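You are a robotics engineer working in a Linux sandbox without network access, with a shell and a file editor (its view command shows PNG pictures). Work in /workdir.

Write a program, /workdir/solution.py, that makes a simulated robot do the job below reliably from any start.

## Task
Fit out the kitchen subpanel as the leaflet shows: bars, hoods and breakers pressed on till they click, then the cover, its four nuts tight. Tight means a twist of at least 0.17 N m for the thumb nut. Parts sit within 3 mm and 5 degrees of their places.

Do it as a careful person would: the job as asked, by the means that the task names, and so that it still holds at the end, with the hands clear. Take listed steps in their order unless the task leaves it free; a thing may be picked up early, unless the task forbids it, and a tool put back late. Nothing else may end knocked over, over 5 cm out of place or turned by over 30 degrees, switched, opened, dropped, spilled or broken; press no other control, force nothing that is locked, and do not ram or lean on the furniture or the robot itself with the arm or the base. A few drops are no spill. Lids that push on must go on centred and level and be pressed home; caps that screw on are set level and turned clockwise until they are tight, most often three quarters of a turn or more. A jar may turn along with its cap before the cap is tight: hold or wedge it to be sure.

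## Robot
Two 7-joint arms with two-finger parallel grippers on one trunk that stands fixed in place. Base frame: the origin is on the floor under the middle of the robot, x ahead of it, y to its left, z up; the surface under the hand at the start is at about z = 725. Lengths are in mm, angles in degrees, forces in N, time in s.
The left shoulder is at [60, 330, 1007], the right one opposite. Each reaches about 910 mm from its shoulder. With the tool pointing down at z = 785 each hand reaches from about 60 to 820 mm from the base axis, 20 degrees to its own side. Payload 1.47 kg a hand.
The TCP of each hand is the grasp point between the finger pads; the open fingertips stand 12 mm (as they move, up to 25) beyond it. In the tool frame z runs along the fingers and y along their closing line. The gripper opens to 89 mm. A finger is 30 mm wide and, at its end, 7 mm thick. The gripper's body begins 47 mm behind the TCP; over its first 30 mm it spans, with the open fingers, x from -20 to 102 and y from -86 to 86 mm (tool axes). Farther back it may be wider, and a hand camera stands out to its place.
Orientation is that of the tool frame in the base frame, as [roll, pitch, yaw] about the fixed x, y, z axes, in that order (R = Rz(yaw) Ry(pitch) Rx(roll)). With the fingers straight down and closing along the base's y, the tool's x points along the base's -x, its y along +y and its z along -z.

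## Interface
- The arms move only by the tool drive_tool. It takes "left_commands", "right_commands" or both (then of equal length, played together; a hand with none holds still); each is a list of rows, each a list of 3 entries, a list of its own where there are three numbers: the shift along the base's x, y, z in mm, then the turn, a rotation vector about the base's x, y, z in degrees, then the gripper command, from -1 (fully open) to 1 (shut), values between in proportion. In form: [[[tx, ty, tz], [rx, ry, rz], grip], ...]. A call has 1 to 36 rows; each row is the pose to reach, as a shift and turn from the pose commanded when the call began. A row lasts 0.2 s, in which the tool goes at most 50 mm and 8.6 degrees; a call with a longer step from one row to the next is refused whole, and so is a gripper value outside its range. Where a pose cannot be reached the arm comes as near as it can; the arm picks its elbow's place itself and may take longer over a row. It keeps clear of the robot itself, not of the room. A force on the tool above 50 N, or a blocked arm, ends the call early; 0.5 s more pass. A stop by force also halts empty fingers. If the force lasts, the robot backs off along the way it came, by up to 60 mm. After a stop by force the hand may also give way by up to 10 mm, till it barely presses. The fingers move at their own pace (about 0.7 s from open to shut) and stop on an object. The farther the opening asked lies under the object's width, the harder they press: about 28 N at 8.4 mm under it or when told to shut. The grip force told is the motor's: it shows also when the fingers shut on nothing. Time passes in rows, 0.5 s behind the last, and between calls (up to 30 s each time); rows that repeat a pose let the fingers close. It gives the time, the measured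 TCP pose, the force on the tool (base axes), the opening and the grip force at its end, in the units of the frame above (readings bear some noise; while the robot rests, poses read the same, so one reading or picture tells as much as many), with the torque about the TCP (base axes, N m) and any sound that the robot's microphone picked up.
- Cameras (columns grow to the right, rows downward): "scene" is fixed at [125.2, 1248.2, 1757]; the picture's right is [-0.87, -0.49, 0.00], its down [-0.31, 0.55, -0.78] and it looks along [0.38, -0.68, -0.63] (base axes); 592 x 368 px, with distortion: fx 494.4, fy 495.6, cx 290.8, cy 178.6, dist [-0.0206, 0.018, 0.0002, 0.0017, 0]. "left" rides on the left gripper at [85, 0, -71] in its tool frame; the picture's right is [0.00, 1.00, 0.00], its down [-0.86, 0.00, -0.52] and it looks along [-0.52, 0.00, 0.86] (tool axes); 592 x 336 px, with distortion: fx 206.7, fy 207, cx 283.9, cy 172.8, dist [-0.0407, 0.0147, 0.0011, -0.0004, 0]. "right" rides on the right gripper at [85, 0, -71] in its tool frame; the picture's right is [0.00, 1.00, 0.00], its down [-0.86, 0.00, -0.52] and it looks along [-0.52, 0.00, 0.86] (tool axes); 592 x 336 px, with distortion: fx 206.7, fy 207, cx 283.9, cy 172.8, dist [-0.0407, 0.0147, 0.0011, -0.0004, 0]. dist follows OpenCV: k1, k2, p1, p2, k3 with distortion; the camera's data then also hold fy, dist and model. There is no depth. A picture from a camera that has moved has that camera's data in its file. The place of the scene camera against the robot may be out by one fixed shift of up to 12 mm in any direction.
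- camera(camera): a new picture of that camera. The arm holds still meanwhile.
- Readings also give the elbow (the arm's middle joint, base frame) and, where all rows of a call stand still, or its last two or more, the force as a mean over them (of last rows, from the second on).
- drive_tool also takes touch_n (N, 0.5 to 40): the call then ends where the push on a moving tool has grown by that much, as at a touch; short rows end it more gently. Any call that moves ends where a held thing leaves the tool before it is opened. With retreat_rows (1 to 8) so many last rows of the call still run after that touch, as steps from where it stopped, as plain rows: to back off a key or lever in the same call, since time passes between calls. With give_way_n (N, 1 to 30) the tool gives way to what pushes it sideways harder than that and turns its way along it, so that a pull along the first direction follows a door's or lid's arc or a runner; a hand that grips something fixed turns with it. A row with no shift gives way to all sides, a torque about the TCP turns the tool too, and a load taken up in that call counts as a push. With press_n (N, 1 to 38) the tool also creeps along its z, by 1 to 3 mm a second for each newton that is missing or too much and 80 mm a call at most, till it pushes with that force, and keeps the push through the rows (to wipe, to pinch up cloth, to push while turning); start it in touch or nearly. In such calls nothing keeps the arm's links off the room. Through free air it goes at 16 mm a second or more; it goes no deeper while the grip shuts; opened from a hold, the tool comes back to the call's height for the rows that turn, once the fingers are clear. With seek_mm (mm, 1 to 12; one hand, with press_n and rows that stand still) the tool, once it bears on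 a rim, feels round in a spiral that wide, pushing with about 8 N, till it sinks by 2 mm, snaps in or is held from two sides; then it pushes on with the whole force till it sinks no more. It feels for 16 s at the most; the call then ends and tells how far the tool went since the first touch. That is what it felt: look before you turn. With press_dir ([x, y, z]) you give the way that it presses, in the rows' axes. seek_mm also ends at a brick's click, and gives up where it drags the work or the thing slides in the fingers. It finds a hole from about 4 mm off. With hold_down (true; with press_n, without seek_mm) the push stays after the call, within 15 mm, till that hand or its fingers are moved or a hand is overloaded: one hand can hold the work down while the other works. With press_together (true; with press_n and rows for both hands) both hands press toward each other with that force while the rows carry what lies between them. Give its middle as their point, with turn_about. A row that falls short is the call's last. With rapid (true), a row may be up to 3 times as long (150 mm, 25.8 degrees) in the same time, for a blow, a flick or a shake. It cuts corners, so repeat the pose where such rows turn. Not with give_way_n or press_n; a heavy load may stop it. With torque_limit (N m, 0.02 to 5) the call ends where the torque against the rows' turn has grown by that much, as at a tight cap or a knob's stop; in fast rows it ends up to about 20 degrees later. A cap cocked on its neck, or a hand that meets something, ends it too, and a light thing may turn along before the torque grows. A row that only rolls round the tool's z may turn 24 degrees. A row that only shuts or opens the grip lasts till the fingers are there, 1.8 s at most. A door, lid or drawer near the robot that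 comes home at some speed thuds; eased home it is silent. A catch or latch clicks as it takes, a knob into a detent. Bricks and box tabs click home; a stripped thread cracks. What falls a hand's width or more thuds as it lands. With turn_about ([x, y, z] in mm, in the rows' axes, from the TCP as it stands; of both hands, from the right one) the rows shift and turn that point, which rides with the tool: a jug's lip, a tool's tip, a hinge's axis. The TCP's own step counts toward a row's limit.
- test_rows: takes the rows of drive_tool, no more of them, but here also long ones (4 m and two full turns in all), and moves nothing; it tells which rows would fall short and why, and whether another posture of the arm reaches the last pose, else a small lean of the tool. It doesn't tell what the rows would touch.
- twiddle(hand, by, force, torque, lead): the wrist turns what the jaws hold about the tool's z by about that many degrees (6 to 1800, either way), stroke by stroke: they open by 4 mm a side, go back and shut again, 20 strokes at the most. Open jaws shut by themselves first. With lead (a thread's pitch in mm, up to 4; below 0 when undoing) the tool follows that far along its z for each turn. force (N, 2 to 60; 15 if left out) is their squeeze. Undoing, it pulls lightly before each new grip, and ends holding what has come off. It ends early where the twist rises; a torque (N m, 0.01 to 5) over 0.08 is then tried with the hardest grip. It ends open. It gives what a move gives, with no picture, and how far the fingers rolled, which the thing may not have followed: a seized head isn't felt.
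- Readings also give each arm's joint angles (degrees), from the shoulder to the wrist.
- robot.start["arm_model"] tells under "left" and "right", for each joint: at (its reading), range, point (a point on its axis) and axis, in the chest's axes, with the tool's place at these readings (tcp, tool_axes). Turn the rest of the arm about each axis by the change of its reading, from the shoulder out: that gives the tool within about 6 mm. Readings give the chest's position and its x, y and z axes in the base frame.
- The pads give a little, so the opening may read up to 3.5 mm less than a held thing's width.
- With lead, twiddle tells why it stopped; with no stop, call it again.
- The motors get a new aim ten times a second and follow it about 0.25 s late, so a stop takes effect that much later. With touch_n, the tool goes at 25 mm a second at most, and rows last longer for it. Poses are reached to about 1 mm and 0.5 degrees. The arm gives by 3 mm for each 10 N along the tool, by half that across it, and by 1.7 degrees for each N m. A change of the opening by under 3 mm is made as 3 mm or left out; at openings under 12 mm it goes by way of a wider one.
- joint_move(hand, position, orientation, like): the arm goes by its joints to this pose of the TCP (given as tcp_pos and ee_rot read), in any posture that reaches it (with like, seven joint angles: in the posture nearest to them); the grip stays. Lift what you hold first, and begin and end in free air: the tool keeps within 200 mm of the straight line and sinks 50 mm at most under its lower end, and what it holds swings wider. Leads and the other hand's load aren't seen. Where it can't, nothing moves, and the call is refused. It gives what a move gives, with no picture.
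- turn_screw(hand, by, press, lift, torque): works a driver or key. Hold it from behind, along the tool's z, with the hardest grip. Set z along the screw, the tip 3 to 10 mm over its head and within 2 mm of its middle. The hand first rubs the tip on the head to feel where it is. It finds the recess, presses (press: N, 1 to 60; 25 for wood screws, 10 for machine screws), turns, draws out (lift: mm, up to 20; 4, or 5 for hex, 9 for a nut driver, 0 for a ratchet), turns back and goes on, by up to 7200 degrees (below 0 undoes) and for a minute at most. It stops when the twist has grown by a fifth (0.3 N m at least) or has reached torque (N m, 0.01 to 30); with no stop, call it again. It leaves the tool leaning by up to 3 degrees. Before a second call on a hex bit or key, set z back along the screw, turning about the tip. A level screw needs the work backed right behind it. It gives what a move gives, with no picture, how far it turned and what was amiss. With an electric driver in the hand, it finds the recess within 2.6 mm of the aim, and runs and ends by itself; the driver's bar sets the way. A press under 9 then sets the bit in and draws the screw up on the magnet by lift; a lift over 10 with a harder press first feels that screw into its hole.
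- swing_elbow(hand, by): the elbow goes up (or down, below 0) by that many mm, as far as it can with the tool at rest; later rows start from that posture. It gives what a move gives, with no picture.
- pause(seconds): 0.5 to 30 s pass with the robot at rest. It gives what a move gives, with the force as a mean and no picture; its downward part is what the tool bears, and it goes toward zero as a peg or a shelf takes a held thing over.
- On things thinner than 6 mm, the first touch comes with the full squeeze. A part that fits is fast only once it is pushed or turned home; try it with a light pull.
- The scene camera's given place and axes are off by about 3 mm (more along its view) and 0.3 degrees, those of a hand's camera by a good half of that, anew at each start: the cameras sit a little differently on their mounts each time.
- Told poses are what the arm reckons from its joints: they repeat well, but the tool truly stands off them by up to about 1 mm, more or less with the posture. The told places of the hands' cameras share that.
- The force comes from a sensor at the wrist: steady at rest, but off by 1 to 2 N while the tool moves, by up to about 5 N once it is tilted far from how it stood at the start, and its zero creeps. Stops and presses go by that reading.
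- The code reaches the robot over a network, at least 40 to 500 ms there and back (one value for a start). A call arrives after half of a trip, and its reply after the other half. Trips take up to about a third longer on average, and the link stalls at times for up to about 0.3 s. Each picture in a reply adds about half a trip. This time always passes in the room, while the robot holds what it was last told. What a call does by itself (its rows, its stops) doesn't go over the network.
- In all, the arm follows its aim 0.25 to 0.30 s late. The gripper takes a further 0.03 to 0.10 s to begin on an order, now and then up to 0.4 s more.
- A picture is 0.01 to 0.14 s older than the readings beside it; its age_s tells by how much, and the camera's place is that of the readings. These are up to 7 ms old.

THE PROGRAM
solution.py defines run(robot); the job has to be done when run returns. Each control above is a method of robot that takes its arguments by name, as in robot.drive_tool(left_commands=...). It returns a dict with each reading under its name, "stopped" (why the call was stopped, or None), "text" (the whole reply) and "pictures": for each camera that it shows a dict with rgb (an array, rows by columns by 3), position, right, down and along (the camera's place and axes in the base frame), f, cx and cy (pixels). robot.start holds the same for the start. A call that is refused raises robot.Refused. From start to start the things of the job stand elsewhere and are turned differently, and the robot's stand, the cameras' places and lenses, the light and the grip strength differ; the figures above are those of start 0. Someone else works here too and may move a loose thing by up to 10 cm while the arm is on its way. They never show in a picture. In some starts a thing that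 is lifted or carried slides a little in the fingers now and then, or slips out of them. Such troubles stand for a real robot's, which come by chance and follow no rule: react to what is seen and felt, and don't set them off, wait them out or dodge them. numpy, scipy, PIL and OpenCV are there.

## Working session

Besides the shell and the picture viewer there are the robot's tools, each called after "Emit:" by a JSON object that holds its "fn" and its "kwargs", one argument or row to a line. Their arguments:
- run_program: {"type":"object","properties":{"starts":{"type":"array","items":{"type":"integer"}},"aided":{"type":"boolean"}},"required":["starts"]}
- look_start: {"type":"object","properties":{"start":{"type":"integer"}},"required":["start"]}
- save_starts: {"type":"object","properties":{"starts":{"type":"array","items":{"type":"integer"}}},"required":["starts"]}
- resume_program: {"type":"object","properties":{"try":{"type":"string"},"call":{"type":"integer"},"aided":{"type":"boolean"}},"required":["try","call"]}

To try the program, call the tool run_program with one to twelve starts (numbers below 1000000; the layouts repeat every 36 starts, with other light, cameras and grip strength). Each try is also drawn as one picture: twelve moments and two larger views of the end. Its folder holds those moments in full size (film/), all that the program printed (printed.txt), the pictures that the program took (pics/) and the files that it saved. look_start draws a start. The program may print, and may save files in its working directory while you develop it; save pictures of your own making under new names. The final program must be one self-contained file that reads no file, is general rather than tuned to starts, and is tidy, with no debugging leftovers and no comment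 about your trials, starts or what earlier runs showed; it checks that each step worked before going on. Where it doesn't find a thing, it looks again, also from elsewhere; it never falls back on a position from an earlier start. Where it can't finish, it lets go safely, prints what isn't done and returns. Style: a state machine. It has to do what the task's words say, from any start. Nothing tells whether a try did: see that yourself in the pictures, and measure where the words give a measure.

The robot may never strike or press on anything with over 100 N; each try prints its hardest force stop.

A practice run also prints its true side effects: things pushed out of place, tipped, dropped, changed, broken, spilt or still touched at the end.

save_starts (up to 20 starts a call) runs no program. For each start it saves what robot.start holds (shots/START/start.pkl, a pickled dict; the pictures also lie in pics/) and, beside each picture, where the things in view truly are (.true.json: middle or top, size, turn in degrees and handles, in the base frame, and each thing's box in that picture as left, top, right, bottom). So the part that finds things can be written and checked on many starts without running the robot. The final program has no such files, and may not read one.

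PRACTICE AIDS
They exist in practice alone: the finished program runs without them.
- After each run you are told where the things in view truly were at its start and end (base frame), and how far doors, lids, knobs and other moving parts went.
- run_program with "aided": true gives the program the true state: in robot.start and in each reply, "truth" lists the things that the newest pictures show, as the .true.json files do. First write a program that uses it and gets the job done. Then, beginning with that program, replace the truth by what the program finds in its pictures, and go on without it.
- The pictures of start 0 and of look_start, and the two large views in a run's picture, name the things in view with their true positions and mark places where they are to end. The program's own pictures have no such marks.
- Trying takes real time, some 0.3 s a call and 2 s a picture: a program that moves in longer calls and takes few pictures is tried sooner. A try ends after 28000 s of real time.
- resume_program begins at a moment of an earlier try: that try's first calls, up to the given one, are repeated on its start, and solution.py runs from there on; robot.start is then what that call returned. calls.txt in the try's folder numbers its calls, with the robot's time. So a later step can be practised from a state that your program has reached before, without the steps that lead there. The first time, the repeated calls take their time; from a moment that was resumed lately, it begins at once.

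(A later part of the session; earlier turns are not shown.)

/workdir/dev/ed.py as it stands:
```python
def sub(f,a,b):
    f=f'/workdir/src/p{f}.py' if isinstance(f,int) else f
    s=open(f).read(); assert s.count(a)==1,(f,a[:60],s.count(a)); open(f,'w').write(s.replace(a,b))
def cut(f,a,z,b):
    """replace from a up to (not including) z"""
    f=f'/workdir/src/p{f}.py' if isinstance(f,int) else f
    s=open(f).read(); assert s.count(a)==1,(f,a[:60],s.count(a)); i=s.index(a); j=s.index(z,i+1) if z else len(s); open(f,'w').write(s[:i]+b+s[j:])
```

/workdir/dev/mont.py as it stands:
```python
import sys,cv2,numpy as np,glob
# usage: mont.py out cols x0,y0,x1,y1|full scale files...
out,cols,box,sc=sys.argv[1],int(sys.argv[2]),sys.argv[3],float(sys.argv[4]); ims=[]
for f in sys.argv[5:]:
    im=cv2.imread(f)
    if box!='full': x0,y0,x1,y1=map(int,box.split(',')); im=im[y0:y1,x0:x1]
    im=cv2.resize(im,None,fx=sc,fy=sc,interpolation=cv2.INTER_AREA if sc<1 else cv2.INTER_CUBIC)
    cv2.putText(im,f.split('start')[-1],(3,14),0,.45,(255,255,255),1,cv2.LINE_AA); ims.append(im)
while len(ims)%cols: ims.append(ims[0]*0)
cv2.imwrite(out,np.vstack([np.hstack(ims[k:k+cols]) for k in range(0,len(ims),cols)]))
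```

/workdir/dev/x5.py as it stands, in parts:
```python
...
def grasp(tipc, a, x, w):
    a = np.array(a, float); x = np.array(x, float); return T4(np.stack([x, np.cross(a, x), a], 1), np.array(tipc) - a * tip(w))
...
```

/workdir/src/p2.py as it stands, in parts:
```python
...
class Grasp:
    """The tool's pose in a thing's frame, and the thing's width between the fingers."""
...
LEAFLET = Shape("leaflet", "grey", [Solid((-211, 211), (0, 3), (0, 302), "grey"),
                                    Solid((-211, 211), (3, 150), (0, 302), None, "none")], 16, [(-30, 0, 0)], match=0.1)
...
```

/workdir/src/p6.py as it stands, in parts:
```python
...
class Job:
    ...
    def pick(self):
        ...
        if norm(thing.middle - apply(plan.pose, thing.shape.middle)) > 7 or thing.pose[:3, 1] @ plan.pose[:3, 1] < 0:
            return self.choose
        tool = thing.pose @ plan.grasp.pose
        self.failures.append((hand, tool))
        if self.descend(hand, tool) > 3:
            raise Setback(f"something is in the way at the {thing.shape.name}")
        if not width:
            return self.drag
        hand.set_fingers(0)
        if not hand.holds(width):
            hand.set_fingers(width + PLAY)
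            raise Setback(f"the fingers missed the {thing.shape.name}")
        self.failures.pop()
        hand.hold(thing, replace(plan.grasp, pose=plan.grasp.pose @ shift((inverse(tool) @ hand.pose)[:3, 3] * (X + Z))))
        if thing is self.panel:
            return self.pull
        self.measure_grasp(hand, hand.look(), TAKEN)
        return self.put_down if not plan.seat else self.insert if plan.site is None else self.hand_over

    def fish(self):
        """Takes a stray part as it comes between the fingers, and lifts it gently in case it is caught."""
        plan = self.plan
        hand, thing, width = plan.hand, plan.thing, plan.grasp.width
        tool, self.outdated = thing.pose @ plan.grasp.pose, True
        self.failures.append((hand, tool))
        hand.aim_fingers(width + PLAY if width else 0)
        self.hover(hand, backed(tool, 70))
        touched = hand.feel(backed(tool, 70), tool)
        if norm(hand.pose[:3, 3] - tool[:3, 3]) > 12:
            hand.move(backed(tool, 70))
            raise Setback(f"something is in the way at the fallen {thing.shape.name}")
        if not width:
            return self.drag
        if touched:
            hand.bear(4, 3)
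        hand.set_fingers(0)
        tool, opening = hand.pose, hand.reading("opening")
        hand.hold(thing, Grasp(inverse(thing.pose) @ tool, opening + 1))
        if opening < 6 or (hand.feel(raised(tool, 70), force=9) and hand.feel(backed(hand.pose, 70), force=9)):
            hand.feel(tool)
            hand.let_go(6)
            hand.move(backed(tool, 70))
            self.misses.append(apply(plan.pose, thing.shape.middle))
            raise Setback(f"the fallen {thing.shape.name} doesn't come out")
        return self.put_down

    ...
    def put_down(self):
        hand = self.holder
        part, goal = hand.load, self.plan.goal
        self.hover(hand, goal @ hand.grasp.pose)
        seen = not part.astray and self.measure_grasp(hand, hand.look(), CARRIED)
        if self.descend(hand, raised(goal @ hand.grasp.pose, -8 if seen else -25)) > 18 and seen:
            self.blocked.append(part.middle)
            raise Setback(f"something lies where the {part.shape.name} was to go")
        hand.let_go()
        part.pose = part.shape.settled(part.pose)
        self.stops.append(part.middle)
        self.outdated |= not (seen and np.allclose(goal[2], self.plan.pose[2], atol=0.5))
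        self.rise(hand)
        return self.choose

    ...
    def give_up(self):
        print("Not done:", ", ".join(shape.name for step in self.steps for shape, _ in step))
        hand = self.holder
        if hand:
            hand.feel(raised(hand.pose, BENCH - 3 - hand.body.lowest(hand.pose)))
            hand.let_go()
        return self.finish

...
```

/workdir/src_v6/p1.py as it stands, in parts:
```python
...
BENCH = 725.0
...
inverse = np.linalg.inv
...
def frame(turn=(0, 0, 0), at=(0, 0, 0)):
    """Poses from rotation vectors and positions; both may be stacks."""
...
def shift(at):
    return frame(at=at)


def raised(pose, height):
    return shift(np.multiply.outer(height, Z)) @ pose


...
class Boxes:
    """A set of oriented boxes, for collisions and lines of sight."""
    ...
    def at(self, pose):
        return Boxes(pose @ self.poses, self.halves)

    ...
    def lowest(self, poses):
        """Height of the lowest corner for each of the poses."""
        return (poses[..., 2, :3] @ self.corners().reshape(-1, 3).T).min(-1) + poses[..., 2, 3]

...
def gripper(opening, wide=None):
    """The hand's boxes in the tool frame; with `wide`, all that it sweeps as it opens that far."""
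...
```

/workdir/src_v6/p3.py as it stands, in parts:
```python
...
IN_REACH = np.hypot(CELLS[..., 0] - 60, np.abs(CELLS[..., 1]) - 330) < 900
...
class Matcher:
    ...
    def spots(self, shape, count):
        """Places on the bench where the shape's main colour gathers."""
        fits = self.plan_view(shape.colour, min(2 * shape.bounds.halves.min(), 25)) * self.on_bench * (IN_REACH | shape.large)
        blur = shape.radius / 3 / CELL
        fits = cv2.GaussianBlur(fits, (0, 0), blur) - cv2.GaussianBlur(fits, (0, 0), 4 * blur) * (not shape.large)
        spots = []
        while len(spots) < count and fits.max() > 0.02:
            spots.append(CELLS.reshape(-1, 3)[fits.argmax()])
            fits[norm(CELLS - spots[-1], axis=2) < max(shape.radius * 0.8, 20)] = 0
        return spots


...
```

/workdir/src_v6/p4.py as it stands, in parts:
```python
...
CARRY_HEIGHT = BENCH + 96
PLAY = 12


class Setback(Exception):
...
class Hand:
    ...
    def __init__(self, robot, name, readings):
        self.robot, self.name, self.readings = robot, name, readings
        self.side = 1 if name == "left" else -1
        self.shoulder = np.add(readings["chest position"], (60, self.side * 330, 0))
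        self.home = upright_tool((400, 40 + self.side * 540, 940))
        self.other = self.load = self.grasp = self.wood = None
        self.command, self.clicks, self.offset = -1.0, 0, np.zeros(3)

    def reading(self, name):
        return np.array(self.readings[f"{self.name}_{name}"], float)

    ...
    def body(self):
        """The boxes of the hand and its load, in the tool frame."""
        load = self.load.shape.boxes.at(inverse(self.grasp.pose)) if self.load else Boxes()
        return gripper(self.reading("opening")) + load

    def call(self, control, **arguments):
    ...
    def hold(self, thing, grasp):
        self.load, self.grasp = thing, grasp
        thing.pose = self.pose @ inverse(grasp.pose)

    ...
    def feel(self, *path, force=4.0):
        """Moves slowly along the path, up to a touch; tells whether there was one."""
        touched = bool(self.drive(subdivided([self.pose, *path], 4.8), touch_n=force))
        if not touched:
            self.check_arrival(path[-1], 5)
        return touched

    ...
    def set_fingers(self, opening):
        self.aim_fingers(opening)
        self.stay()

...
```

```bash
cd /workdir && PYTHONPATH=dev python3 - <<'EOF'
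from ed import *
sub(3,"self.on_bench * (IN_REACH | shape.large)","self.on_bench * (IN_REACH | (shape is LEAFLET))")
sub(4,'''        """The boxes of the hand and its load, in the tool frame."""
        load = self.load.shape.boxes.at(inverse(self.grasp.pose)) if self.load else Boxes()
        return gripper(self.reading("opening")) + load
''','''        """The boxes of the hand and its load, in the tool frame; the load also as far out as it may have sagged."""
        load = self.load.shape.boxes.at(inverse(self.grasp.pose)) if self.load else Boxes()
        return gripper(self.reading("opening")) + load + (load.at(shift(self.sag * Z)) if self.sag else Boxes())
''')
sub(4,"self.command, self.clicks, self.offset = -1.0, 0, np.zeros(3)","self.command, self.clicks, self.sag, self.offset = -1.0, 0, 0, np.zeros(3)")
sub(4,"        self.load, self.grasp = thing, grasp\n","        self.load, self.grasp, self.sag = thing, grasp, 10 * thing.shape.large\n")
sub(4,"PLAY = 12\n","PLAY = 12\nMOST_SAG = 25\n")
sub(6,'''        hand.hold(thing, Grasp(inverse(thing.pose) @ tool, opening + 1))
''','''        hand.hold(thing, Grasp(inverse(thing.pose) @ tool, opening + 1))
        hand.sag = MOST_SAG
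''')
sub(6,'''                hand.set_fingers(0)
                if hand.load is self.panel or''','''                hand.set_fingers(0)
                hand.sag = MOST_SAG
                if hand.load is self.panel or''')
sub(6,"raised(goal @ hand.grasp.pose, -8 if seen else -25)","raised(goal @ hand.grasp.pose, -8 if seen else -MOST_SAG)")
sub(6,"hand.feel(raised(hand.pose, BENCH - 3 - hand.body.lowest(hand.pose)))","hand.feel(raised(hand.pose, BENCH - 3 - hand.sag - hand.body.lowest(hand.pose)))")
EOF
cat dev/det36.py; cat dev/y7.py; cat dev/build.py
```

```text
"""Detection regression on the first ten views of each layout; saves the poses in lay/."""
exec(open('/workdir/dev/flip.py').read().split("if __name__")[0])
RUNS={**{k:f'023_start{36+k}' for k in range(12)},**{k:f'022_start{36+k}' for k in range(12,24)},**{k:f'024_start{36+k}' for k in range(24,28)},**{k:f'021_start{72+k}' for k in range(28,36)}}
if __name__=='__main__':
  for k in map(int,sys.argv[1:]):
    job,views,ds=first_views(RUNS[k]); t0=time.time()
    detect([job.panel], [], views); detect(job.things[1:], [job.panel], views)
    th=list({(t['name'],tuple(t['centre'])):t for d in ds for t in d['truth'] or []}.values()); out=[]; worst=0
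    for t in job.things:
        if t.pose is None: out.append('MISSING '+t.shape.name); continue
        up=t.pose[2,:3].round().astype(int).tolist()
        if t.shape in BREAKERS and up not in ([1,0,0],[0,0,1]) or t.shape in (NUT,HOOD) and up!=[0,0,1]: out.append(f'REST {t.shape.name} {up}')
        c=[x for x in th if x['name']==TRUE.get(t.shape.name,t.shape.name)]
        if c:
            e=min(norm((t.middle-x['centre'])[:2]) for x in c)
            if e>4 and not(t.shape is NUT and e>30): out.append(f'OFF {t.shape.name} {e:.1f}')
            elif e<30: worst=max(worst,e)
    print(k,f'{time.time()-t0:.0f}s worst {worst:.1f}',' | '.join(out),flush=True)
    if not job.missing or not os.path.exists(f'/workdir/lay/{k}.pkl'): pickle.dump([(t.shape.name,t.pose) for t in job.things],open(f'/workdir/lay/{k}.pkl','wb'))

def experiment(job, state):
    rng = np.random.default_rng(int(abs(job.hands[0].readings['left_tcp_pos'][0]) * 10) + SEED)
    todo = {int(rng.integers(6, 12)), 5, int(rng.integers(1, 5))}; fake = [rng.uniform() < 0.35]; print('drops at', todo, fake)
    _insert = Job.insert
    def insert(job):
        hand = job.holder; part = hand.load; key = sum(map(len, job.steps))
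        if key == 7 and fake[0]: fake[0] = False; hand.other.clicks -= 1; job.awaited = 0; print('fake pop')
        if key not in todo: return _insert(job)
        todo.remove(key)
        off = (rng.uniform(-130, 130), rng.uniform(-90, 40), 0) if part.shape is COVER else (rng.uniform(-140, 140), rng.uniform(-85, 85), 0)
        at = apply(job.panel.pose, off)
        tool = job.panel.pose @ job.plan.goal @ hand.grasp.pose
        tool = shift(at - apply(job.panel.pose, job.plan.seat)) @ tool @ spin(rng.uniform(-25, 25))
        for _ in range(40):
            if np.isinf(hand.strain(tool)): tool = shift(unit(hand.shoulder - at) * (X + Y) * 10) @ tool
        job.hover(hand, tool); hand.set_fingers(hand.grasp.width + 20)
        raise Setback(f'DROP {part.shape.name} {np.array(off).round()}')
    Job.insert = insert
    return state
SEED = 0
import sys
src=''.join(open(f'/workdir/src/p{k}.py').read() for k in range(1,7))
a=dict(x.split('=',1) for x in sys.argv[1:])
if 'final' not in a:
    src+=open('/workdir/dev/tail.py').read()+f"RESUME = {a.get('resume')!r}\nSTOP = lambda job: {a.get('stop','()')}\n"
if 'script' in a: src+=open(a['script']).read()
open(a.get('out','/workdir/solution.py'),'w').write(src)
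```

```bash
cd /workdir && sed -i 's/MOST_SAG/MOST_SLIDE/g' src/p4.py src/p6.py && cp -r lay lay_bak && export OMP_NUM_THREADS=1 OPENBLAS_NUM_THREADS=1; (timeout 560 python3 dev/det36.py $(seq 0 2 35) > /tmp/dA.txt 2>&1) & (timeout 560 python3 dev/det36.py $(seq 1 2 35) > /tmp/dB.txt 2>&1); wait; sort -n /tmp/d[AB].txt | tr '\n' ';'
```

```text
0 12s worst 1.5 ;1 12s worst 1.4 ;2 11s worst 3.4 ;3 13s worst 1.2 ;4 13s worst 2.0 ;5 13s worst 1.5 ;6 11s worst 4.0 ;7 13s worst 2.0 ;8 12s worst 1.4 ;9 11s worst 3.0 ;10 11s worst 3.7 ;11 12s worst 2.3 ;12 11s worst 1.6 ;13 12s worst 2.6 ;14 11s worst 2.4 ;15 12s worst 1.4 ;16 12s worst 3.0 ;17 12s worst 1.6 ;18 12s worst 2.1 ;19 11s worst 1.7 ;20 11s worst 1.5 ;21 11s worst 2.5 ;22 13s worst 1.5 ;23 11s worst 1.6 ;24 14s worst 1.7 ;25 12s worst 2.6 ;26 13s worst 2.5 ;27 12s worst 2.3 ;28 12s worst 0.0 ;29 12s worst 0.0 ;30 11s worst 0.0 ;31 12s worst 0.0 ;32 13s worst 0.0 ;33 11s worst 0.0 ;34 13s worst 0.0 ;35 12s worst 0.0 ;
```

```bash
cd /workdir && python3 dev/build.py script=dev/y7.py && python3 -c "import ast;ast.parse(open('solution.py').read())"
```

```text
(no output)
```

Emit:
{"fn": "run_program", "kwargs": {
  "starts": [48,52,53,56,57,60,64,65],
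  "aided": true
}}

```text
start 48: the program ran to its end; ended at 2209 s after 1246 calls; force stops 0; side effects: none; picture: runs/030_start48/film.png
truly, at the start (base frame, mm): subpanel enclosure middle [663.0, 119.0, 764.0], turned -89.0 degrees; panel cover middle [599.0, 494.0, 739.0], turned -61.0 degrees; neutral bar middle [520.0, 20.0, 734.0], turned -90.0 degrees; ground bar middle [519.0, 240.0, 736.0], turned -98.0 degrees; lug hood middle [596.0, -77.0, 734.0], turned 24.0 degrees; lug hood middle [430.0, -201.0, 734.0], turned 81.0 degrees; double breaker middle [781.0, -224.0, 750.0], turned 95.0 degrees; ground fault breaker middle [507.0, -287.0, 737.0], turned 53.0 degrees; single breaker middle [579.0, -172.0, 737.0], turned 148.0 degrees; single breaker middle [743.0, -379.0, 737.0], turned -86.0 degrees; ground fault breaker middle [680.0, -112.0, 737.0], turned -13.0 degrees; single breaker middle [622.0, -288.0, 737.0], turned -87.0 degrees; single breaker middle [563.0, -381.0, 737.0], turned 81.0 degrees; thumb nut middle [445.0, 178.0, 733.0], turned -138.0 degrees; thumb nut middle [428.0, -33.0, 733.0], turned 96.0 degrees; thumb nut middle [437.0, -150.0, 733.0], turned -26.0 degrees
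truly, at the end (base frame, mm): subpanel enclosure middle [662.0, 118.0, 764.0], turned -89.0 degrees; panel cover middle [599.0, 494.0, 739.0], turned -61.0 degrees; neutral bar middle [715.0, 174.0, 770.0], turned 91.0 degrees; ground bar middle [716.0, 54.0, 770.0], turned 91.0 degrees; lug hood middle [602.0, 234.0, 771.0], turned 91.0 degrees; lug hood middle [650.0, 234.0, 771.0], turned -179.0 degrees; double breaker middle [627.0, 170.0, 775.0], turned -89.0 degrees; ground fault breaker middle [627.0, 132.0, 775.0], turned -89.0 degrees; single breaker middle [628.0, 82.0, 775.0], turned -89.0 degrees; single breaker middle [750.0, 140.0, 760.0], turned -178.0 degrees; ground fault breaker middle [628.0, 56.0, 775.0], turned -89.0 degrees; single breaker middle [627.0, 107.0, 775.0], turned -89.0 degrees; single breaker middle [628.0, 31.0, 775.0], turned -89.0 degrees; thumb nut middle [445.0, 178.0, 733.0], turned -138.0 degrees; thumb nut middle [428.0, -33.0, 733.0], turned 96.0 degrees; thumb nut middle [437.0, -150.0, 733.0], turned -26.0 degrees
drops at {4, 5, 7} [True]
32 Setback in pick: the fingers missed the ground bar
404 fake pop
Setback in insert: DROP single breaker [-66.  19.   0.]
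617 Not sure that every part has clicked home.
652 Setback in choose: no way to go on with the single breaker
718 Setback in choose: no way to go on with the single breaker
784 Setback in choose: no way to go on with the single breaker
850 Setback in choose: no way to go on with the single breaker
916 Setback in choose: no way to go on with the single breaker
982 Setback in choose: no way to go on with the single breaker
1048 Setback in choose: no way to go on with the single breaker
1114 Setback in choose: no way to go on with the single breaker
1180 Setback in choose: no way to go on with the single breaker
1246 Setback in choose: no way to go on with the single breaker
1246 Not done: single breaker, cover, nut, nut, nut, nut
left: 6 t 2209.1 real 2035

start 52: the program ran to its end; ended at 2416 s after 1018 calls; force stops 0; side effects: none; picture: runs/030_start52/film.png
truly, at the start (base frame, mm): subpanel enclosure middle [676.0, 225.0, 764.0], turned -86.0 degrees; panel cover middle [607.0, 611.0, 739.0], turned 116.0 degrees; neutral bar middle [499.0, 17.0, 734.0], turned 167.0 degrees; ground bar middle [519.0, 302.0, 734.0], turned 111.0 degrees; lug hood middle [504.0, 78.0, 734.0], turned -32.0 degrees; lug hood middle [439.0, -51.0, 734.0], turned 77.0 degrees; double breaker middle [681.0, -278.0, 750.0], turned 12.0 degrees; ground fault breaker middle [618.0, -173.0, 737.0], turned -152.0 degrees; single breaker middle [492.0, -148.0, 737.0], turned 70.0 degrees; single breaker middle [836.0, -45.0, 737.0], turned -119.0 degrees; ground fault breaker middle [650.0, -32.0, 737.0], turned -24.0 degrees; single breaker middle [459.0, -311.0, 737.0], turned 63.0 degrees; single breaker middle [791.0, -175.0, 737.0], turned -63.0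 degrees; thumb nut middle [505.0, 385.0, 733.0], turned -174.0 degrees; thumb nut middle [474.0, 207.0, 733.0], turned -156.0 degrees; thumb nut middle [524.0, 225.0, 733.0], turned 77.0 degrees
truly, at the end (base frame, mm): subpanel enclosure middle [623.0, 233.0, 764.0], turned -87.0 degrees; panel cover middle [623.0, 233.0, 802.0], turned -87.0 degrees; double breaker middle [585.0, 283.0, 775.0], turned -87.0 degrees; ground fault breaker middle [587.0, 245.0, 775.0], turned -87.0 degrees; single breaker middle [589.0, 220.0, 775.0], turned -87.0 degrees; single breaker middle [593.0, 144.0, 775.0], turned -87.0 degrees; ground fault breaker middle [592.0, 169.0, 775.0], turned -87.0 degrees; single breaker middle [590.0, 195.0, 775.0], turned -87.0 degrees; single breaker middle [594.0, 118.0, 775.0], turned -87.0 degrees; thumb nut middle [703.0, 380.0, 798.0], turned -150.0 degrees; thumb nut middle [543.0, 85.0, 798.0], turned 68.0 degrees; thumb nut middle [527.0, 371.0, 798.0], turned -173.0 degrees
drops at {4, 5, 6} [True]
42 Setback in hand_over: the fingers missed the neutral bar
350 fake pop
519 Not sure that every part has clicked home.
552 Setback in insert: DROP single breaker [-39.  34.   0.]
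735 Setback in insert: DROP cover [119.   3.   0.]
853 Setback in insert: DROP nut [62. 54.  0.]
1018 The subpanel is fitted out.
left: 0 t 2416.4 real 2197

start 53: the program ran to its end; ended at 3125 s after 1160 calls; force stops 1, the hardest at 51 N; side effects: none; picture: runs/030_start53/film.png
truly, at the start (base frame, mm): subpanel enclosure middle [663.0, 191.0, 764.0], turned -92.0 degrees; panel cover middle [639.0, 542.0, 739.0], turned 93.0 degrees; neutral bar middle [481.0, -67.0, 734.0], turned 47.0 degrees; ground bar middle [519.0, 237.0, 736.0], turned -93.0 degrees; lug hood middle [492.0, 386.0, 734.0], turned 40.0 degrees; lug hood middle [518.0, 142.0, 734.0], turned -165.0 degrees; double breaker middle [676.0, -303.0, 750.0], turned 48.0 degrees; ground fault breaker middle [585.0, -135.0, 758.0], turned -94.0 degrees; single breaker middle [546.0, -318.0, 737.0], turned -135.0 degrees; single breaker middle [699.0, -45.0, 737.0], turned 146.0 degrees; ground fault breaker middle [581.0, -64.0, 737.0], turned -57.0 degrees; single breaker middle [795.0, -188.0, 737.0], turned 99.0 degrees; single breaker middle [647.0, -196.0, 737.0], turned -48.0 degrees; thumb nut middle [418.0, 384.0, 733.0], turned 124.0 degrees; thumb nut middle [502.0, 15.0, 733.0], turned -36.0 degrees; thumb nut middle [460.0, 224.0, 733.0], turned -159.0 degrees
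truly, at the end (base frame, mm): subpanel enclosure middle [620.0, 199.0, 764.0], turned -92.0 degrees; panel cover middle [620.0, 199.0, 802.0], turned -93.0 degrees; double breaker middle [587.0, 253.0, 775.0], turned -93.0 degrees; ground fault breaker middle [585.0, 215.0, 775.0], turned -92.0 degrees; single breaker middle [584.0, 190.0, 774.0], turned -92.0 degrees; single breaker middle [581.0, 114.0, 775.0], turned -92.0 degrees; ground fault breaker middle [582.0, 139.0, 775.0], turned -92.0 degrees; single breaker middle [580.0, 88.0, 775.0], turned -92.0 degrees; single breaker middle [583.0, 164.0, 775.0], turned -92.0 degrees; thumb nut middle [714.0, 338.0, 798.0], turned -125.0 degrees; thumb nut middle [526.0, 60.0, 798.0], turned -108.0 degrees; thumb nut middle [701.0, 53.0, 798.0], turned -179.0 degrees; thumb nut middle [538.0, 346.0, 798.0], turned -169.0 degrees
drops at {1, 5, 6} [True]
33 Setback in pick: the fingers missed the neutral bar
341 fake pop
441 Setback in press_again: stopped in row 2 (left hand): the held thing left the tool; the commanded pose is now the measured one
500 Setback in press_again: stopped in row 3 (left hand): the held thing left the tool; the commanded pose is now the measured one
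685 Not sure that every part has clicked home.
707 Setback in insert: DROP single breaker [ 80. -46.   0.]
839 Setback in insert: DROP cover [105.  17.   0.]
1014 Setback in insert: DROP nut [ 58. -50.   0.]
1160 The subpanel is fitted out.
left: 0 t 3124.3 real 2712

start 56: the program ran to its end; ended at 2137 s after 781 calls; force stops 1, the hardest at 50 N; side effects: none; picture: runs/030_start56/film.png
truly, at the start (base frame, mm): subpanel enclosure middle [685.0, 293.0, 764.0], turned -95.0 degrees; panel cover middle [624.0, 700.0, 739.0], turned 170.0 degrees; neutral bar middle [487.0, 261.0, 734.0], turned 2.0 degrees; ground bar middle [518.0, 461.0, 734.0], turned -132.0 degrees; lug hood middle [592.0, 88.0, 734.0], turned 95.0 degrees; lug hood middle [542.0, 37.0, 734.0], turned 55.0 degrees; double breaker middle [468.0, 115.0, 750.0], turned -23.0 degrees; ground fault breaker middle [623.0, -39.0, 737.0], turned 46.0 degrees; single breaker middle [744.0, -227.0, 737.0], turned 142.0 degrees; single breaker middle [483.0, -96.0, 737.0], turned 91.0 degrees; ground fault breaker middle [459.0, 1.0, 737.0], turned 94.0 degrees; single breaker middle [557.0, -265.0, 737.0], turned 152.0 degrees; single breaker middle [628.0, -125.0, 758.0], turned -74.0 degrees; thumb nut middle [478.0, 529.0, 733.0], turned 97.0 degrees; thumb nut middle [472.0, 334.0, 733.0], turned -175.0 degrees; thumb nut middle [708.0, 42.0, 733.0], turned 131.0 degrees
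truly, at the end (base frame, mm): subpanel enclosure middle [655.0, 294.0, 764.0], turned -95.0 degrees; panel cover middle [655.0, 294.0, 802.0], turned -95.0 degrees; double breaker middle [624.0, 349.0, 775.0], turned -95.0 degrees; ground fault breaker middle [614.0, 235.0, 775.0], turned -95.0 degrees; single breaker middle [610.0, 185.0, 775.0], turned -95.0 degrees; single breaker middle [619.0, 286.0, 775.0], turned -95.0 degrees; ground fault breaker middle [621.0, 311.0, 775.0], turned -95.0 degrees; single breaker middle [612.0, 210.0, 775.0], turned -95.0 degrees; single breaker middle [617.0, 261.0, 775.0], turned -95.0 degrees; thumb nut middle [579.0, 444.0, 798.0], turned 80.0 degrees; thumb nut middle [554.0, 159.0, 798.0], turned 151.0 degrees; thumb nut middle [755.0, 428.0, 798.0], turned 139.0 degrees
drops at {10, 4, 5} [False]
224 Setback in insert: DROP ground fault breaker [120. -83.   0.]
339 Setback in insert: the ground fault breaker slipped out
398 Setback in hand_over: the single breaker slipped out
563 Setback in insert: the cover slipped out
618 Setback in insert: DROP nut [29. -3.  0.]
781 The subpanel is fitted out.
left: 0 t 2137.2 real 1863

start 57: the program ran to its end; ended at 2437 s after 1004 calls; force stops 0; side effects: none; picture: runs/030_start57/film.png
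truly, at the start (base frame, mm): subpanel enclosure middle [674.0, 111.0, 764.0], turned -94.0 degrees; panel cover middle [583.0, 526.0, 739.0], turned -98.0 degrees; neutral bar middle [472.0, 99.0, 734.0], turned 116.0 degrees; ground bar middle [645.0, 322.0, 734.0], turned -2.0 degrees; lug hood middle [474.0, -106.0, 734.0], turned 124.0 degrees; lug hood middle [436.0, -17.0, 734.0], turned 139.0 degrees; double breaker middle [780.0, -338.0, 750.0], turned 46.0 degrees; ground fault breaker middle [506.0, -296.0, 737.0], turned -135.0 degrees; single breaker middle [606.0, -408.0, 737.0], turned -31.0 degrees; single breaker middle [596.0, -169.0, 737.0], turned -115.0 degrees; ground fault breaker middle [492.0, -405.0, 737.0], turned -28.0 degrees; single breaker middle [609.0, -281.0, 737.0], turned 49.0 degrees; single breaker middle [730.0, -153.0, 737.0], turned -161.0 degrees; thumb nut middle [481.0, 309.0, 733.0], turned 136.0 degrees; thumb nut middle [424.0, 238.0, 733.0], turned 66.0 degrees; thumb nut middle [475.0, -182.0, 733.0], turned -137.0 degrees
truly, at the end (base frame, mm): subpanel enclosure middle [623.0, 85.0, 764.0], turned -91.0 degrees; panel cover middle [623.0, 85.0, 802.0], turned -91.0 degrees; double breaker middle [589.0, 138.0, 775.0], turned -91.0 degrees; ground fault breaker middle [588.0, 100.0, 775.0], turned -91.0 degrees; single breaker middle [586.0, -1.0, 774.0], turned -91.0 degrees; single breaker middle [588.0, 75.0, 775.0], turned -91.0 degrees; ground fault breaker middle [587.0, 24.0, 775.0], turned -91.0 degrees; single breaker middle [587.0, 49.0, 775.0], turned -91.0 degrees; single breaker middle [586.0, -27.0, 774.0], turned -91.0 degrees; thumb nut middle [532.0, -56.0, 798.0], turned 89.0 degrees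; thumb nut middle [708.0, -60.0, 798.0], turned 2.0 degrees; thumb nut middle [538.0, 230.0, 798.0], turned -109.0 degrees; thumb nut middle [714.0, 226.0, 798.0], turned 49.0 degrees
drops at {10, 3, 5} [True]
106 Setback in pick: the fingers missed the hood
256 Setback in insert: DROP ground fault breaker [ 3. 45.  0.]
464 fake pop
631 Not sure that every part has clicked home.
687 Setback in insert: DROP cover [54.  1.  0.]
823 Setback in insert: DROP nut [68. 85.  0.]
921 Setback in insert: the nut slipped out
1004 The subpanel is fitted out.
left: 0 t 2437.2 real 2222

start 60: the program ran to its end; ended at 2481 s after 852 calls; force stops 0; side effects: none; picture: runs/030_start60/film.png
truly, at the start (base frame, mm): subpanel enclosure middle [719.0, 322.0, 764.0], turned -88.0 degrees; panel cover middle [692.0, 696.0, 739.0], turned 67.0 degrees; neutral bar middle [560.0, 263.0, 736.0], turned -99.0 degrees; ground bar middle [525.0, 401.0, 734.0], turned -34.0 degrees; lug hood middle [699.0, 59.0, 734.0], turned -43.0 degrees; lug hood middle [484.0, 65.0, 734.0], turned 89.0 degrees; double breaker middle [654.0, -217.0, 750.0], turned 53.0 degrees; ground fault breaker middle [801.0, -30.0, 737.0], turned -159.0 degrees; single breaker middle [585.0, 70.0, 737.0], turned 76.0 degrees; single breaker middle [683.0, -44.0, 737.0], turned -147.0 degrees; ground fault breaker middle [811.0, 74.0, 737.0], turned -158.0 degrees; single breaker middle [783.0, -106.0, 737.0], turned -175.0 degrees; single breaker middle [558.0, -61.0, 737.0], turned 105.0 degrees; thumb nut middle [488.0, 560.0, 733.0], turned -167.0 degrees; thumb nut middle [506.0, 289.0, 733.0], turned 159.0 degrees; thumb nut middle [510.0, 172.0, 733.0], turned -66.0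 degrees
truly, at the end (base frame, mm): subpanel enclosure middle [658.0, 334.0, 764.0], turned -90.0 degrees; panel cover middle [658.0, 335.0, 802.0], turned -90.0 degrees; double breaker middle [623.0, 386.0, 775.0], turned -90.0 degrees; ground fault breaker middle [624.0, 272.0, 775.0], turned -89.0 degrees; single breaker middle [624.0, 247.0, 775.0], turned -90.0 degrees; single breaker middle [623.0, 323.0, 775.0], turned -90.0 degrees; ground fault breaker middle [623.0, 348.0, 775.0], turned -90.0 degrees; single breaker middle [624.0, 221.0, 775.0], turned -90.0 degrees; single breaker middle [624.0, 297.0, 775.0], turned -90.0 degrees; thumb nut middle [570.0, 476.0, 798.0], turned 172.0 degrees; thumb nut middle [746.0, 477.0, 798.0], turned 177.0 degrees; thumb nut middle [571.0, 190.0, 798.0], turned 161.0 degrees; thumb nut middle [747.0, 191.0, 798.0], turned 123.0 degrees
drops at {10, 2, 5} [False]
117 Setback in pick: the fingers missed the hood
204 Setback in insert: the double breaker slipped out
366 Setback in insert: the ground fault breaker slipped out
483 Setback in hand_over: the single breaker slipped out
550 Setback in hand_over: the single breaker slipped out
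630 Setback in insert: the cover slipped out
722 Setback in insert: DROP nut [-90.  -2.   0.]
852 The subpanel is fitted out.
left: 0 t 2481.0 real 2149

start 64: the program ran to its end; ended at 2382 s after 1152 calls; force stops 0; side effects: none; picture: runs/030_start64/film.png
truly, at the start (base frame, mm): subpanel enclosure middle [716.0, 49.0, 764.0], turned -84.0 degrees; panel cover middle [720.0, 409.0, 739.0], turned 86.0 degrees; neutral bar middle [539.0, -274.0, 734.0], turned -4.0 degrees; ground bar middle [512.0, 287.0, 734.0], turned 101.0 degrees; lug hood middle [459.0, 55.0, 734.0], turned 79.0 degrees; lug hood middle [560.0, 131.0, 734.0], turned -136.0 degrees; double breaker middle [584.0, -383.0, 750.0], turned -45.0 degrees; ground fault breaker middle [698.0, -372.0, 737.0], turned 117.0 degrees; single breaker middle [564.0, -188.0, 758.0], turned -96.0 degrees; single breaker middle [752.0, -184.0, 737.0], turned -159.0 degrees; ground fault breaker middle [528.0, -75.0, 737.0], turned 52.0 degrees; single breaker middle [666.0, -200.0, 737.0], turned 108.0 degrees; single breaker middle [804.0, -337.0, 737.0], turned 22.0 degrees; thumb nut middle [497.0, 133.0, 733.0], turned -164.0 degrees; thumb nut middle [558.0, 17.0, 733.0], turned -88.0 degrees; thumb nut middle [880.0, -262.0, 733.0], turned 59.0 degrees
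truly, at the end (base frame, mm): subpanel enclosure middle [611.0, 50.0, 764.0], turned -84.0 degrees; panel cover middle [720.0, 409.0, 739.0], turned 86.0 degrees; neutral bar middle [657.0, 110.0, 770.0], turned 96.0 degrees; ground bar middle [670.0, -9.0, 770.0], turned 96.0 degrees; lug hood middle [539.0, 159.0, 771.0], turned -174.0 degrees; lug hood middle [587.0, 164.0, 771.0], turned 96.0 degrees; double breaker middle [570.0, 98.0, 775.0], turned -84.0 degrees; ground fault breaker middle [582.0, -15.0, 775.0], turned -84.0 degrees; single breaker middle [577.0, 35.0, 775.0], turned -84.0 degrees; single breaker middle [583.0, -96.0, 775.0], turned -84.0 degrees; ground fault breaker middle [574.0, 61.0, 775.0], turned -84.0 degrees; single breaker middle [580.0, 10.0, 775.0], turned -84.0 degrees; single breaker middle [585.0, -41.0, 775.0], turned -83.0 degrees; thumb nut middle [486.0, 405.0, 733.0], turned -155.0 degrees; thumb nut middle [467.0, -155.0, 733.0], turned -81.0 degrees; thumb nut middle [880.0, -262.0, 733.0], turned 59.0 degrees
drops at {8, 4, 5} [False]
337 Setback in insert: DROP single breaker [136.  78.   0.]
415 Setback in fish: the fallen single breaker doesn't come out
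549 Setback in choose: no way to go on with the single breaker
616 Setback in choose: no way to go on with the single breaker
683 Setback in choose: no way to go on with the single breaker
750 Setback in choose: no way to go on with the single breaker
817 Setback in choose: no way to go on with the single breaker
884 Setback in choose: no way to go on with the single breaker
951 Setback in choose: no way to go on with the single breaker
1018 Setback in choose: no way to go on with the single breaker
1085 Setback in choose: no way to go on with the single breaker
1152 Setback in choose: no way to go on with the single breaker
1152 Not done: single breaker, cover, nut, nut, nut, nut
left: 6 t 2381.6 real 2180

start 65: the program ran to its end; ended at 2269 s after 950 calls; force stops 0; side effects: none; picture: runs/030_start65/film.png
truly, at the start (base frame, mm): subpanel enclosure middle [655.0, 110.0, 764.0], turned -90.0 degrees; panel cover middle [669.0, 514.0, 739.0], turned 29.0 degrees; neutral bar middle [508.0, -215.0, 734.0], turned -106.0 degrees; ground bar middle [657.0, 311.0, 734.0], turned -175.0 degrees; lug hood middle [448.0, 366.0, 734.0], turned -121.0 degrees; lug hood middle [479.0, 118.0, 734.0], turned 146.0 degrees; double breaker middle [642.0, -97.0, 750.0], turned 159.0 degrees; ground fault breaker middle [739.0, -381.0, 737.0], turned 161.0 degrees; single breaker middle [533.0, -102.0, 737.0], turned -75.0 degrees; single breaker middle [748.0, -113.0, 737.0], turned 157.0 degrees; ground fault breaker middle [474.0, 10.0, 737.0], turned -85.0 degrees; single breaker middle [545.0, -331.0, 737.0], turned -131.0 degrees; single breaker middle [895.0, -200.0, 737.0], turned 7.0 degrees; thumb nut middle [505.0, 228.0, 733.0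], turned 94.0 degrees; thumb nut middle [499.0, 185.0, 733.0], turned -15.0 degrees; thumb nut middle [580.0, -209.0, 733.0], turned 35.0 degrees
truly, at the end (base frame, mm): subpanel enclosure middle [618.0, 59.0, 764.0], turned -87.0 degrees; panel cover middle [617.0, 60.0, 802.0], turned -87.0 degrees; double breaker middle [580.0, 110.0, 775.0], turned -87.0 degrees; ground fault breaker middle [582.0, 72.0, 775.0], turned -87.0 degrees; single breaker middle [584.0, 21.0, 775.0], turned -87.0 degrees; single breaker middle [587.0, -29.0, 775.0], turned -87.0 degrees; ground fault breaker middle [586.0, -4.0, 775.0], turned -87.0 degrees; single breaker middle [583.0, 47.0, 775.0], turned -87.0 degrees; single breaker middle [588.0, -55.0, 775.0], turned -87.0 degrees; thumb nut middle [699.0, 206.0, 798.0], turned -29.0 degrees; thumb nut middle [523.0, 198.0, 798.0], turned 21.0 degrees; thumb nut middle [537.0, -88.0, 798.0], turned 37.0 degrees
drops at {8, 4, 5} [False]
205 Setback in pick: the fingers missed the ground fault breaker
343 Setback in insert: DROP single breaker [ 18. -15.   0.]
622 Setback in insert: DROP cover [-32.  15.   0.]
740 Setback in insert: DROP nut [-120.  -56.    0.]
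856 Setback in insert: the nut slipped out
950 The subpanel is fitted out.
left: 0 t 2268.9 real 2079
```

```bash
cd /workdir && for r in 48 64; do echo "--- $r"; grep -E "^(PLAN|!!|   stray|strays)" runs/030_start$r/log.txt | cut -c1-230 | tail -n +10 | head -22; done; echo; grep -n "press_again" runs/030_start53/log.txt | head; awk '/^(43[0-9]|44[0-3]) /' runs/030_start53/log.txt | cut -c1-260; ls runs/030_start48/f*.jpg runs/030_start64/f*.jpg | head -30 | tr '\n' ' '
```

```text
--- 48
PLAN hood left cost 6.5 w23 at [599.3 -83.6 752.9] tilt 0 up [0. 0. 1.] -> (-116, -59, 35.5) [608.6 233.5 788.4] tilt 0 up [0. 0. 1.]
PLAN double breaker right cost 9.4 w76 at [ 770.7 -243.7  759.5] tilt 15 up [1. 0. 0.] -> HO [520.  -26.6 849.6] g2 [-0.   0.  71.4] (-52.3, -35, 16) [627.3 170.6 812.4] tilt 0 up [0. 0. 1.]
PLAN ground fault breaker right cost 10.7 w76 at [ 493.2 -292.1  753.5] tilt 15 up [1. 0. 0.] -> HO [509.8  92.4 843.4] g2 [ 5.   0.  71.4] (-14.200000000000003, -35, 16) [627.5 127.7 812.4] tilt 0 up [0. 0. 1.]
PLAN ground fault breaker right cost 10.1 w76 at [ 671.3 -102.5  757.4] tilt 15 up [1. 0. 0.] -> HO [509.8  92.4 843.4] g2 [-0.   0.  71.4] (62.0, -35, 16) [628.2  57.8 812.4] tilt 0 up [0. 0. 1.]
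PLAN single breaker right cost 10.6 w76 at [ 629.9 -274.8  753.5] tilt 15 up [1. 0. 0.] -> HO [ 530.2 -237.7  843.4] g2 [ 5.   0.  71.4] (11.199999999999989, -35, 16) [628.4 103.  812.4] tilt 0 up [0. 0. 1.]
PLAN single breaker right cost 18.0 w76 at [ 581.7 -176.9  747.1] tilt 0 up [1. 0. 0.] -> HO [ 531.8 -240.5  846.3] g2 [-0.   0.  75.4] (36.599999999999994, -35, 16) [627.8  81.9 816.4] tilt 0 up [0. 0. 1.]
PLAN single breaker right cost 10.6 w76 at [ 750.4 -366.3  753.5] tilt 15 up [1. 0. 0.] -> HO [ 530.2 -237.7  843.4] g2 [ 5.   0.  71.4] (87.39999999999998, -35, 16) [628.5  25.9 812.4] tilt 0 up [0. 0. 1.]
!! fake pop
   stray single breaker merit 0.03 [676.6 145.1 802.1] err [49.6 38.1 27.1]
   stray single breaker merit 0.19 [678.7 158.7 815.3] err [51.7 51.7 40.3]
strays [] missing 1
!! Not sure that every part has clicked home.
PLAN single breaker right cost 11.1 w76 at [ 549.8 -395.5  747.1] tilt 0 up [1. 0. 0.] -> HO [520.  -23.7 846.3] g2 [ 5.   0.  71.4] (87.39999999999998, -35, 16) [628.   25.9 812.4] tilt 0 up [0. 0. 1.]
!! Setback in choose: no way to go on with the single breaker
   stray single breaker merit 0.37 [687.4  83.4 783.2] err [59.4  1.4  8.2]
strays [] missing 1
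!! Setback in choose: no way to go on with the single breaker
   stray single breaker merit 0.03 [671.2  93.3 801. ] err [43.2 11.3 26. ]
strays [] missing 1
!! Setback in choose: no way to go on with the single breaker
   stray single breaker merit 0.04 [668.1 167.5 826.1] err [41.1 60.5 51.1]
   stray single breaker merit 0.04 [670.9  89.1 806.2] err [42.9  7.1 31.2]
--- 64
PLAN hood right cost 6.4 w23 at [451.8  57.2 755.9] tilt 0 up [0. 0. 1.] -> (-116, -59, 35.5) [540.5 152.2 791.4] tilt 0 up [0. 0. 1.]
PLAN double breaker right cost 7.9 w76 at [ 578.9 -363.4  759.8] tilt 0 up [1. 0. 0.] -> HO [ 531.8 -240.5  846.3] g2 [-0.   0.  71.4] (-52.3, -35, 16) [569.8  99.2 812.4] tilt 0 up [0. 0. 1.]
PLAN ground fault breaker left cost 10.4 w76 at [535.8 489.2 753.5] tilt 15 up [1. 0. 0.] -> HO [ 509.8 -202.3  843.4] g2 [ 5.   0.  71.4] (-14.200000000000003, -35, 16) [576.5  55.9 812.4] tilt 0 up [0. 0. 1.]
PLAN ground fault breaker right cost 7.7 w76 at [ 696.1 -388.3  749.6] tilt 15 up [1. 0. 0.] -> HO [ 530.2 -237.7  843.4] g2 [-0.   0.  71.4] (62.0, -35, 16) [582.  -14.5 812.4] tilt 0 up [0. 0. 1.]
PLAN single breaker right cost 7.6 w44 at [ 562.8 -193.1  796.4] tilt 0 up [0. 0. 1.] -> (11.199999999999989, -35, 16) [579.3  30.6 812.4] tilt 0 up [0. 0. 1.]
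PLAN single breaker right cost 17.3 w76 at [ 767.2 -187.1  749.6] tilt 15 up [1. 0. 0.] -> HO [ 530.2 -237.7  843.4] g2 [-0.   0.  75.4] (36.599999999999994, -35, 16) [579.3  10.7 816.4] tilt 0 up [0. 0. 1.]
!! Setback in insert: DROP single breaker [136.  78.   0.]
   stray single breaker merit 0.75 [583.3 -93.6 777. ] err [0.3 1.4 1. ]
   stray single breaker merit 0.16 [624.8  49.1 819.2] err [46.8 13.1 44.2]
strays [('single breaker', array([140.8, -43.1,  52. ]), array([583.3, -93.6, 777. ]), array([-0.2,  0.7, -0.7]))] missing 0
PLAN single breaker right cost 13.2 w32 at [ 572.  -102.8  826.5] tilt 15 up [-0.2  0.7 -0.7] -> None [ 523.5 -250.9  820. ] tilt 15 up [-0.1  1.  -0.2]
!! Setback in fish: the fallen single breaker doesn't come out
   stray single breaker merit 0.05 [622.1  48.2 818.8] err [45.1 13.2 43.8]
   stray single breaker merit 0.10 [626.3  61.2 817. ] err [49.3 26.2 42. ]
strays [] missing 1
PLAN single breaker right cost 18.1 w76 at [ 659.8 -218.5  747.1] tilt 0 up [1. 0. 0.] -> HO [ 520.  -133.7  846.3] g2 [-0.   0.  75.4] (36.599999999999994, -35, 16) [579.2  10.1 816.4] tilt 0 up [0. 0. 1.]
PLAN single breaker right cost 11.9 w76 at [ 781.3 -332.8  749.6] tilt 15 up [1. 0. 0.] -> HO [ 520.  -136.6  849.6] g2 [ 5.   0.  71.4] (87.39999999999998, -35, 16) [586.4 -45.8 812.4] tilt 0 up [0. 0. 1.]
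!! Setback in choose: no way to go on with the single breaker
   stray single breaker merit 0.24 [591.1 -80.  785.2] err [ 8.1 16.  10.2]
   stray single breaker merit 0.17 [635.1 -17.2 814.2] err [50.1 23.8 39.2]
strays [] missing 1
!! Setback in choose: no way to go on with the single breaker

410:== 346 press_again real 674 cpu 44
506:!! Setback in press_again: stopped in row 2 (left hand): the held thing left the tool; the commanded pose is now the measured one
528:== 468 press_again real 904 cpu 52
561:!! Setback in press_again: stopped in row 3 (left hand): the held thing left the tool; the commanded pose is now the measured one
583:== 527 press_again real 1007 cpu 57
430 t960 l drive5 {'press_n': 38, 'give_way_n': 1} [632.2 243.6 801.3] F [-0.2  0.6 35.9] T [-0.1, 0.39, -0.03] o 70.4 q [-11, 36, 23, 97, -17, 53, -73] stops so far: 1, the hardest at 51 N
431 t962 l drive2  [631.7 243.6 799. ] F [-1.4  0.9 35.1] T [-0.1, 0.41, 0.0] o 74.8 q [-11, 36, 23, 96, -17, 52, -73] stops so far: 1, the hardest at 51 N
432 t964 l drive2  [630.6 243.9 787.2] F [ 4.4 -1.1 20.9] T [-0.13, 0.07, 0.0] o 91.2 q [-11, 37, 23, 97, -17, 51, -72] stops so far: 1, the hardest at 51 N
433 t965 l drive2  [630.7 243.9 786.9] F [-2.6  0.5 32.5] T [-0.17, 0.12, 0.02] o 91.6 q [-11, 37, 23, 97, -17, 51, -72] stops so far: 1, the hardest at 51 N
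434 t966 l drive2  [630.7 243.9 786.8] F [-6.2  1.2 38.1] T [-0.14, 0.11, 0.0] o 91.6 q [-11, 37, 23, 97, -17, 51, -72] stops so far: 1, the hardest at 51 N
435 t968 l drive2  [630.7 243.9 786.7] F [-8.6  1.8 41.9] T [-0.14, 0.13, 0.04] o 91.6 q [-11, 37, 23, 97, -17, 51, -72] stops so far: 1, the hardest at 51 N
436 t969 l drive2 {'press_n': 32.9, 'give_way_n': 1} [630.6 244.  786.8] F [ 6.9 -1.3 28.5] T [-0.13, 0.07, 0.02] o 91.6 q [-11, 37, 23, 98, -17, 50, -72] stops so far: 1, the hardest at 51 N
437 t971 l drive2 {'press_n': 23.9, 'give_way_n': 1} [630.6 244.  786.8] F [ 4.7 -0.3 25.3] T [-0.18, 0.03, 0.01] o 91.6 q [-11, 37, 23, 97, -17, 51, -72] stops so far: 1, the hardest at 51 N
438 t972 l drive2 {'press_n': 14.899999999999999, 'give_way_n': 1} [630.6 244.  787.5] F [ 6.2 -0.8 17.6] T [0.09, 0.03, 0.02] o 90.8 q [-11, 37, 23, 97, -17, 51, -72] stops so far: 1, the hardest at 51 N
439 t974 l drive2 {'press_n': 5.899999999999999, 'give_way_n': 1} [631.7 243.7 793.9] F [ 3.1  0.1 18.3] T [-0.18, 0.09, -0.01] o 82.8 q [-11, 37, 23, 96, -17, 53, -73] stops so far: 1, the hardest at 51 N
440 t976 l drive4 {'press_n': 1.5, 'give_way_n': 1} [634.2 243.6 807. ] F [ 2.3  0.6 17.2] T [-0.06, 0.14, -0.04] o 56.8 q [-11, 36, 23, 95, -16, 54, -73] stops so far: 1, the hardest at 51 N
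441 t977 l drive3  [627.5 244.5 822. ] F [ 0.3  0.4 -1.2] T [-0.06, 0.07, 0.0] o 51.6 q [-11, 34, 24, 96, -15, 57, -73] stops so far: 1, the hardest at 51 N | stopped in row 2 (left hand): the held thing left the tool; the commanded pose is now the measured on
442 t979 l drive2  [627.7 244.9 846.3] F [ 0.3  0.6 -1.2] T [-0.1, 0.05, 0.0] o 54.5 q [-11, 32, 24, 95, -14, 60, -74] stops so far: 1, the hardest at 51 N
443 t982 l joint0  [401.8 579.2 939.9] F [ 0.3  0.7 -0.9] T [-0.12, 0.04, -0.01] o 54.5 q [-37, -6, 0, 129, 0, 57, -36] stops so far: 1, the hardest at 51 N
runs/030_start48/f0459_single.jpg runs/030_start48/f0471_single.jpg runs/030_start48/f0717_single.jpg runs/030_start48/f0783_single.jpg runs/030_start48/f0837_single.jpg runs/030_start48/f0849_single.jpg runs/030_start48/f0903_single.jpg runs/030_start48/f0915_single.jpg runs/030_start48/f0981_single.jpg runs/030_start48/f1047_single.jpg runs/030_start48/f1113_single.jpg runs/030_start48/f1167_single.jpg runs/030_start48/f1179_single.jpg runs/030_start48/f1245_single.jpg runs/030_start64/f0392_single.jpg runs/030_start64/f0405_single.jpg runs/030_start64/f0468_single.jpg runs/030_start64/f0481_single.jpg runs/030_start64/f0602_single.jpg runs/030_start64/f0615_single.jpg runs/030_start64/f0669_single.jpg runs/030_start64/f0682_single.jpg runs/030_start64/f0736_single.jpg runs/030_start64/f0803_single.jpg runs/030_start64/f0816_single.jpg runs/030_start64/f0870_single.jpg runs/030_start64/f0883_single.jpg runs/030_start64/f0937_single.jpg runs/030_start64/f0950_single.jpg runs/030_start64/f1004_single.jpg 
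```

```bash
cd /workdir && awk '/^(42[0-9]) /' runs/030_start53/log.txt | cut -c1-170; sed -n '/^def breaker/,/^LABEL\|^def \|^ENCLOSURE/p' src/p2.py | head -30; python3 dev/mont.py /tmp/m.png 2 1 0.6 runs/030_start48/f0459_single.jpg runs/030_start48/f0717_single.jpg runs/030_start64/f0392_single.jpg runs/030_start64/f0602_single.jpg
```

```text
420 t939 l drive2 {'press_n': 17.4, 'give_way_n': 1} [633.9 206.1 807.1] F [ 4.4 -0.9 21.3] T [-0.11, -0.07, -0.02] o 56.0 q [-7, 39, 24, 91, -17, 57, -69] stops so far: 
421 t941 l drive2 {'press_n': 8.399999999999999, 'give_way_n': 1} [633.7 206.1 807.4] F [ 4.8 -1.1 10.8] T [-0.14, -0.54, -0.02] o 55.2 q [-7, 38, 24, 92, -17, 57, -69] s
422 t943 l drive4 {'press_n': 1.5, 'give_way_n': 1} [633.8 206.1 809.6] F [-0.2  0.7  0.9] T [-0.09, 0.05, 0.0] o 54.8 q [-8, 37, 24, 93, -17, 55, -69] stops so far: 1, t
423 t944 l drive3  [632.6 205.9 844.2] F [ 0.4  0.6 -1.2] T [-0.1, 0.07, 0.0] o 54.5 q [-8, 34, 25, 92, -15, 60, -70] stops so far: 1, the hardest at 51 N
424 t946 l drive4  [630.6 245.1 842.2] F [ 0.2  0.7 -1.1] T [-0.1, 0.02, 0.0] o 54.5 q [-12, 30, 25, 99, -15, 53, -73] stops so far: 1, the hardest at 51 N
426 t950 l drive8 {'touch_n': 4.0} [630.3 243.9 809.2] F [ 0.5  0.7 -0.7] T [-0.1, 0.05, 0.0] o 54.5 q [-12, 33, 24, 100, -17, 49, -72] stops so far: 1, the hardest at 51
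427 t953 l drive5 {'press_n': 12, 'give_way_n': 1} [631.7 243.7 810.1] F [ 0.6  1.3 11.6] T [-0.06, 0.21, 0.0] o 49.2 q [-12, 33, 24, 100, -17, 49, -72] stops so far: 1, 
428 t956 l drive5 {'press_n': 22, 'give_way_n': 1} [632.8 243.8 809.4] F [ 0.3  1.  22.3] T [0.03, 0.11, -0.1] o 52.0 q [-12, 34, 24, 100, -17, 49, -72] stops so far: 1, 
429 t958 l drive5 {'press_n': 30, 'give_way_n': 1} [632.6 243.7 807.6] F [-6.7  3.4 35. ] T [-0.22, 0.79, -0.04] o 55.5 q [-11, 35, 23, 98, -17, 51, -73] stops so far: 1,
def breaker(name, colour, width, controls):
    side = about(0, width / 2)
    solids = [Solid(side, (-38, 38), (0, 46), colour), Solid(side, (-22, 22), (46, 58), colour), *controls]
    pinches = [Pinch(1, (-22, 22), [(x, 0, 52) for x in (0, -5, 5)], 30), Pinch(1, (-38, 38), [(0, 0, 14), (0, 0, 28)]),
               Pinch(0, side, [(0, 0, 34)]), Pinch(2, (0, 46), [(0, -40, 0), (0, 40, 0)])]
    return Shape(name, colour, solids, 6, (UPRIGHT, X_UP, X_DOWN, Y_UP, Y_DOWN), 1, pinches, (46, 54))


def bar(name, colour, length, screws):Traceback (most recent call last):
  File "/workdir/dev/mont.py", line 6, in <module>
    if box!='full': x0,y0,x1,y1=map(int,box.split(',')); im=im[y0:y1,x0:x1]
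                    ^^^^^^^^^^^
ValueError: not enough values to unpack (expected 4, got 1)
```

View /tmp/m.png

```text
The path /tmp/m.png does not exist. Please provide a valid path.
```

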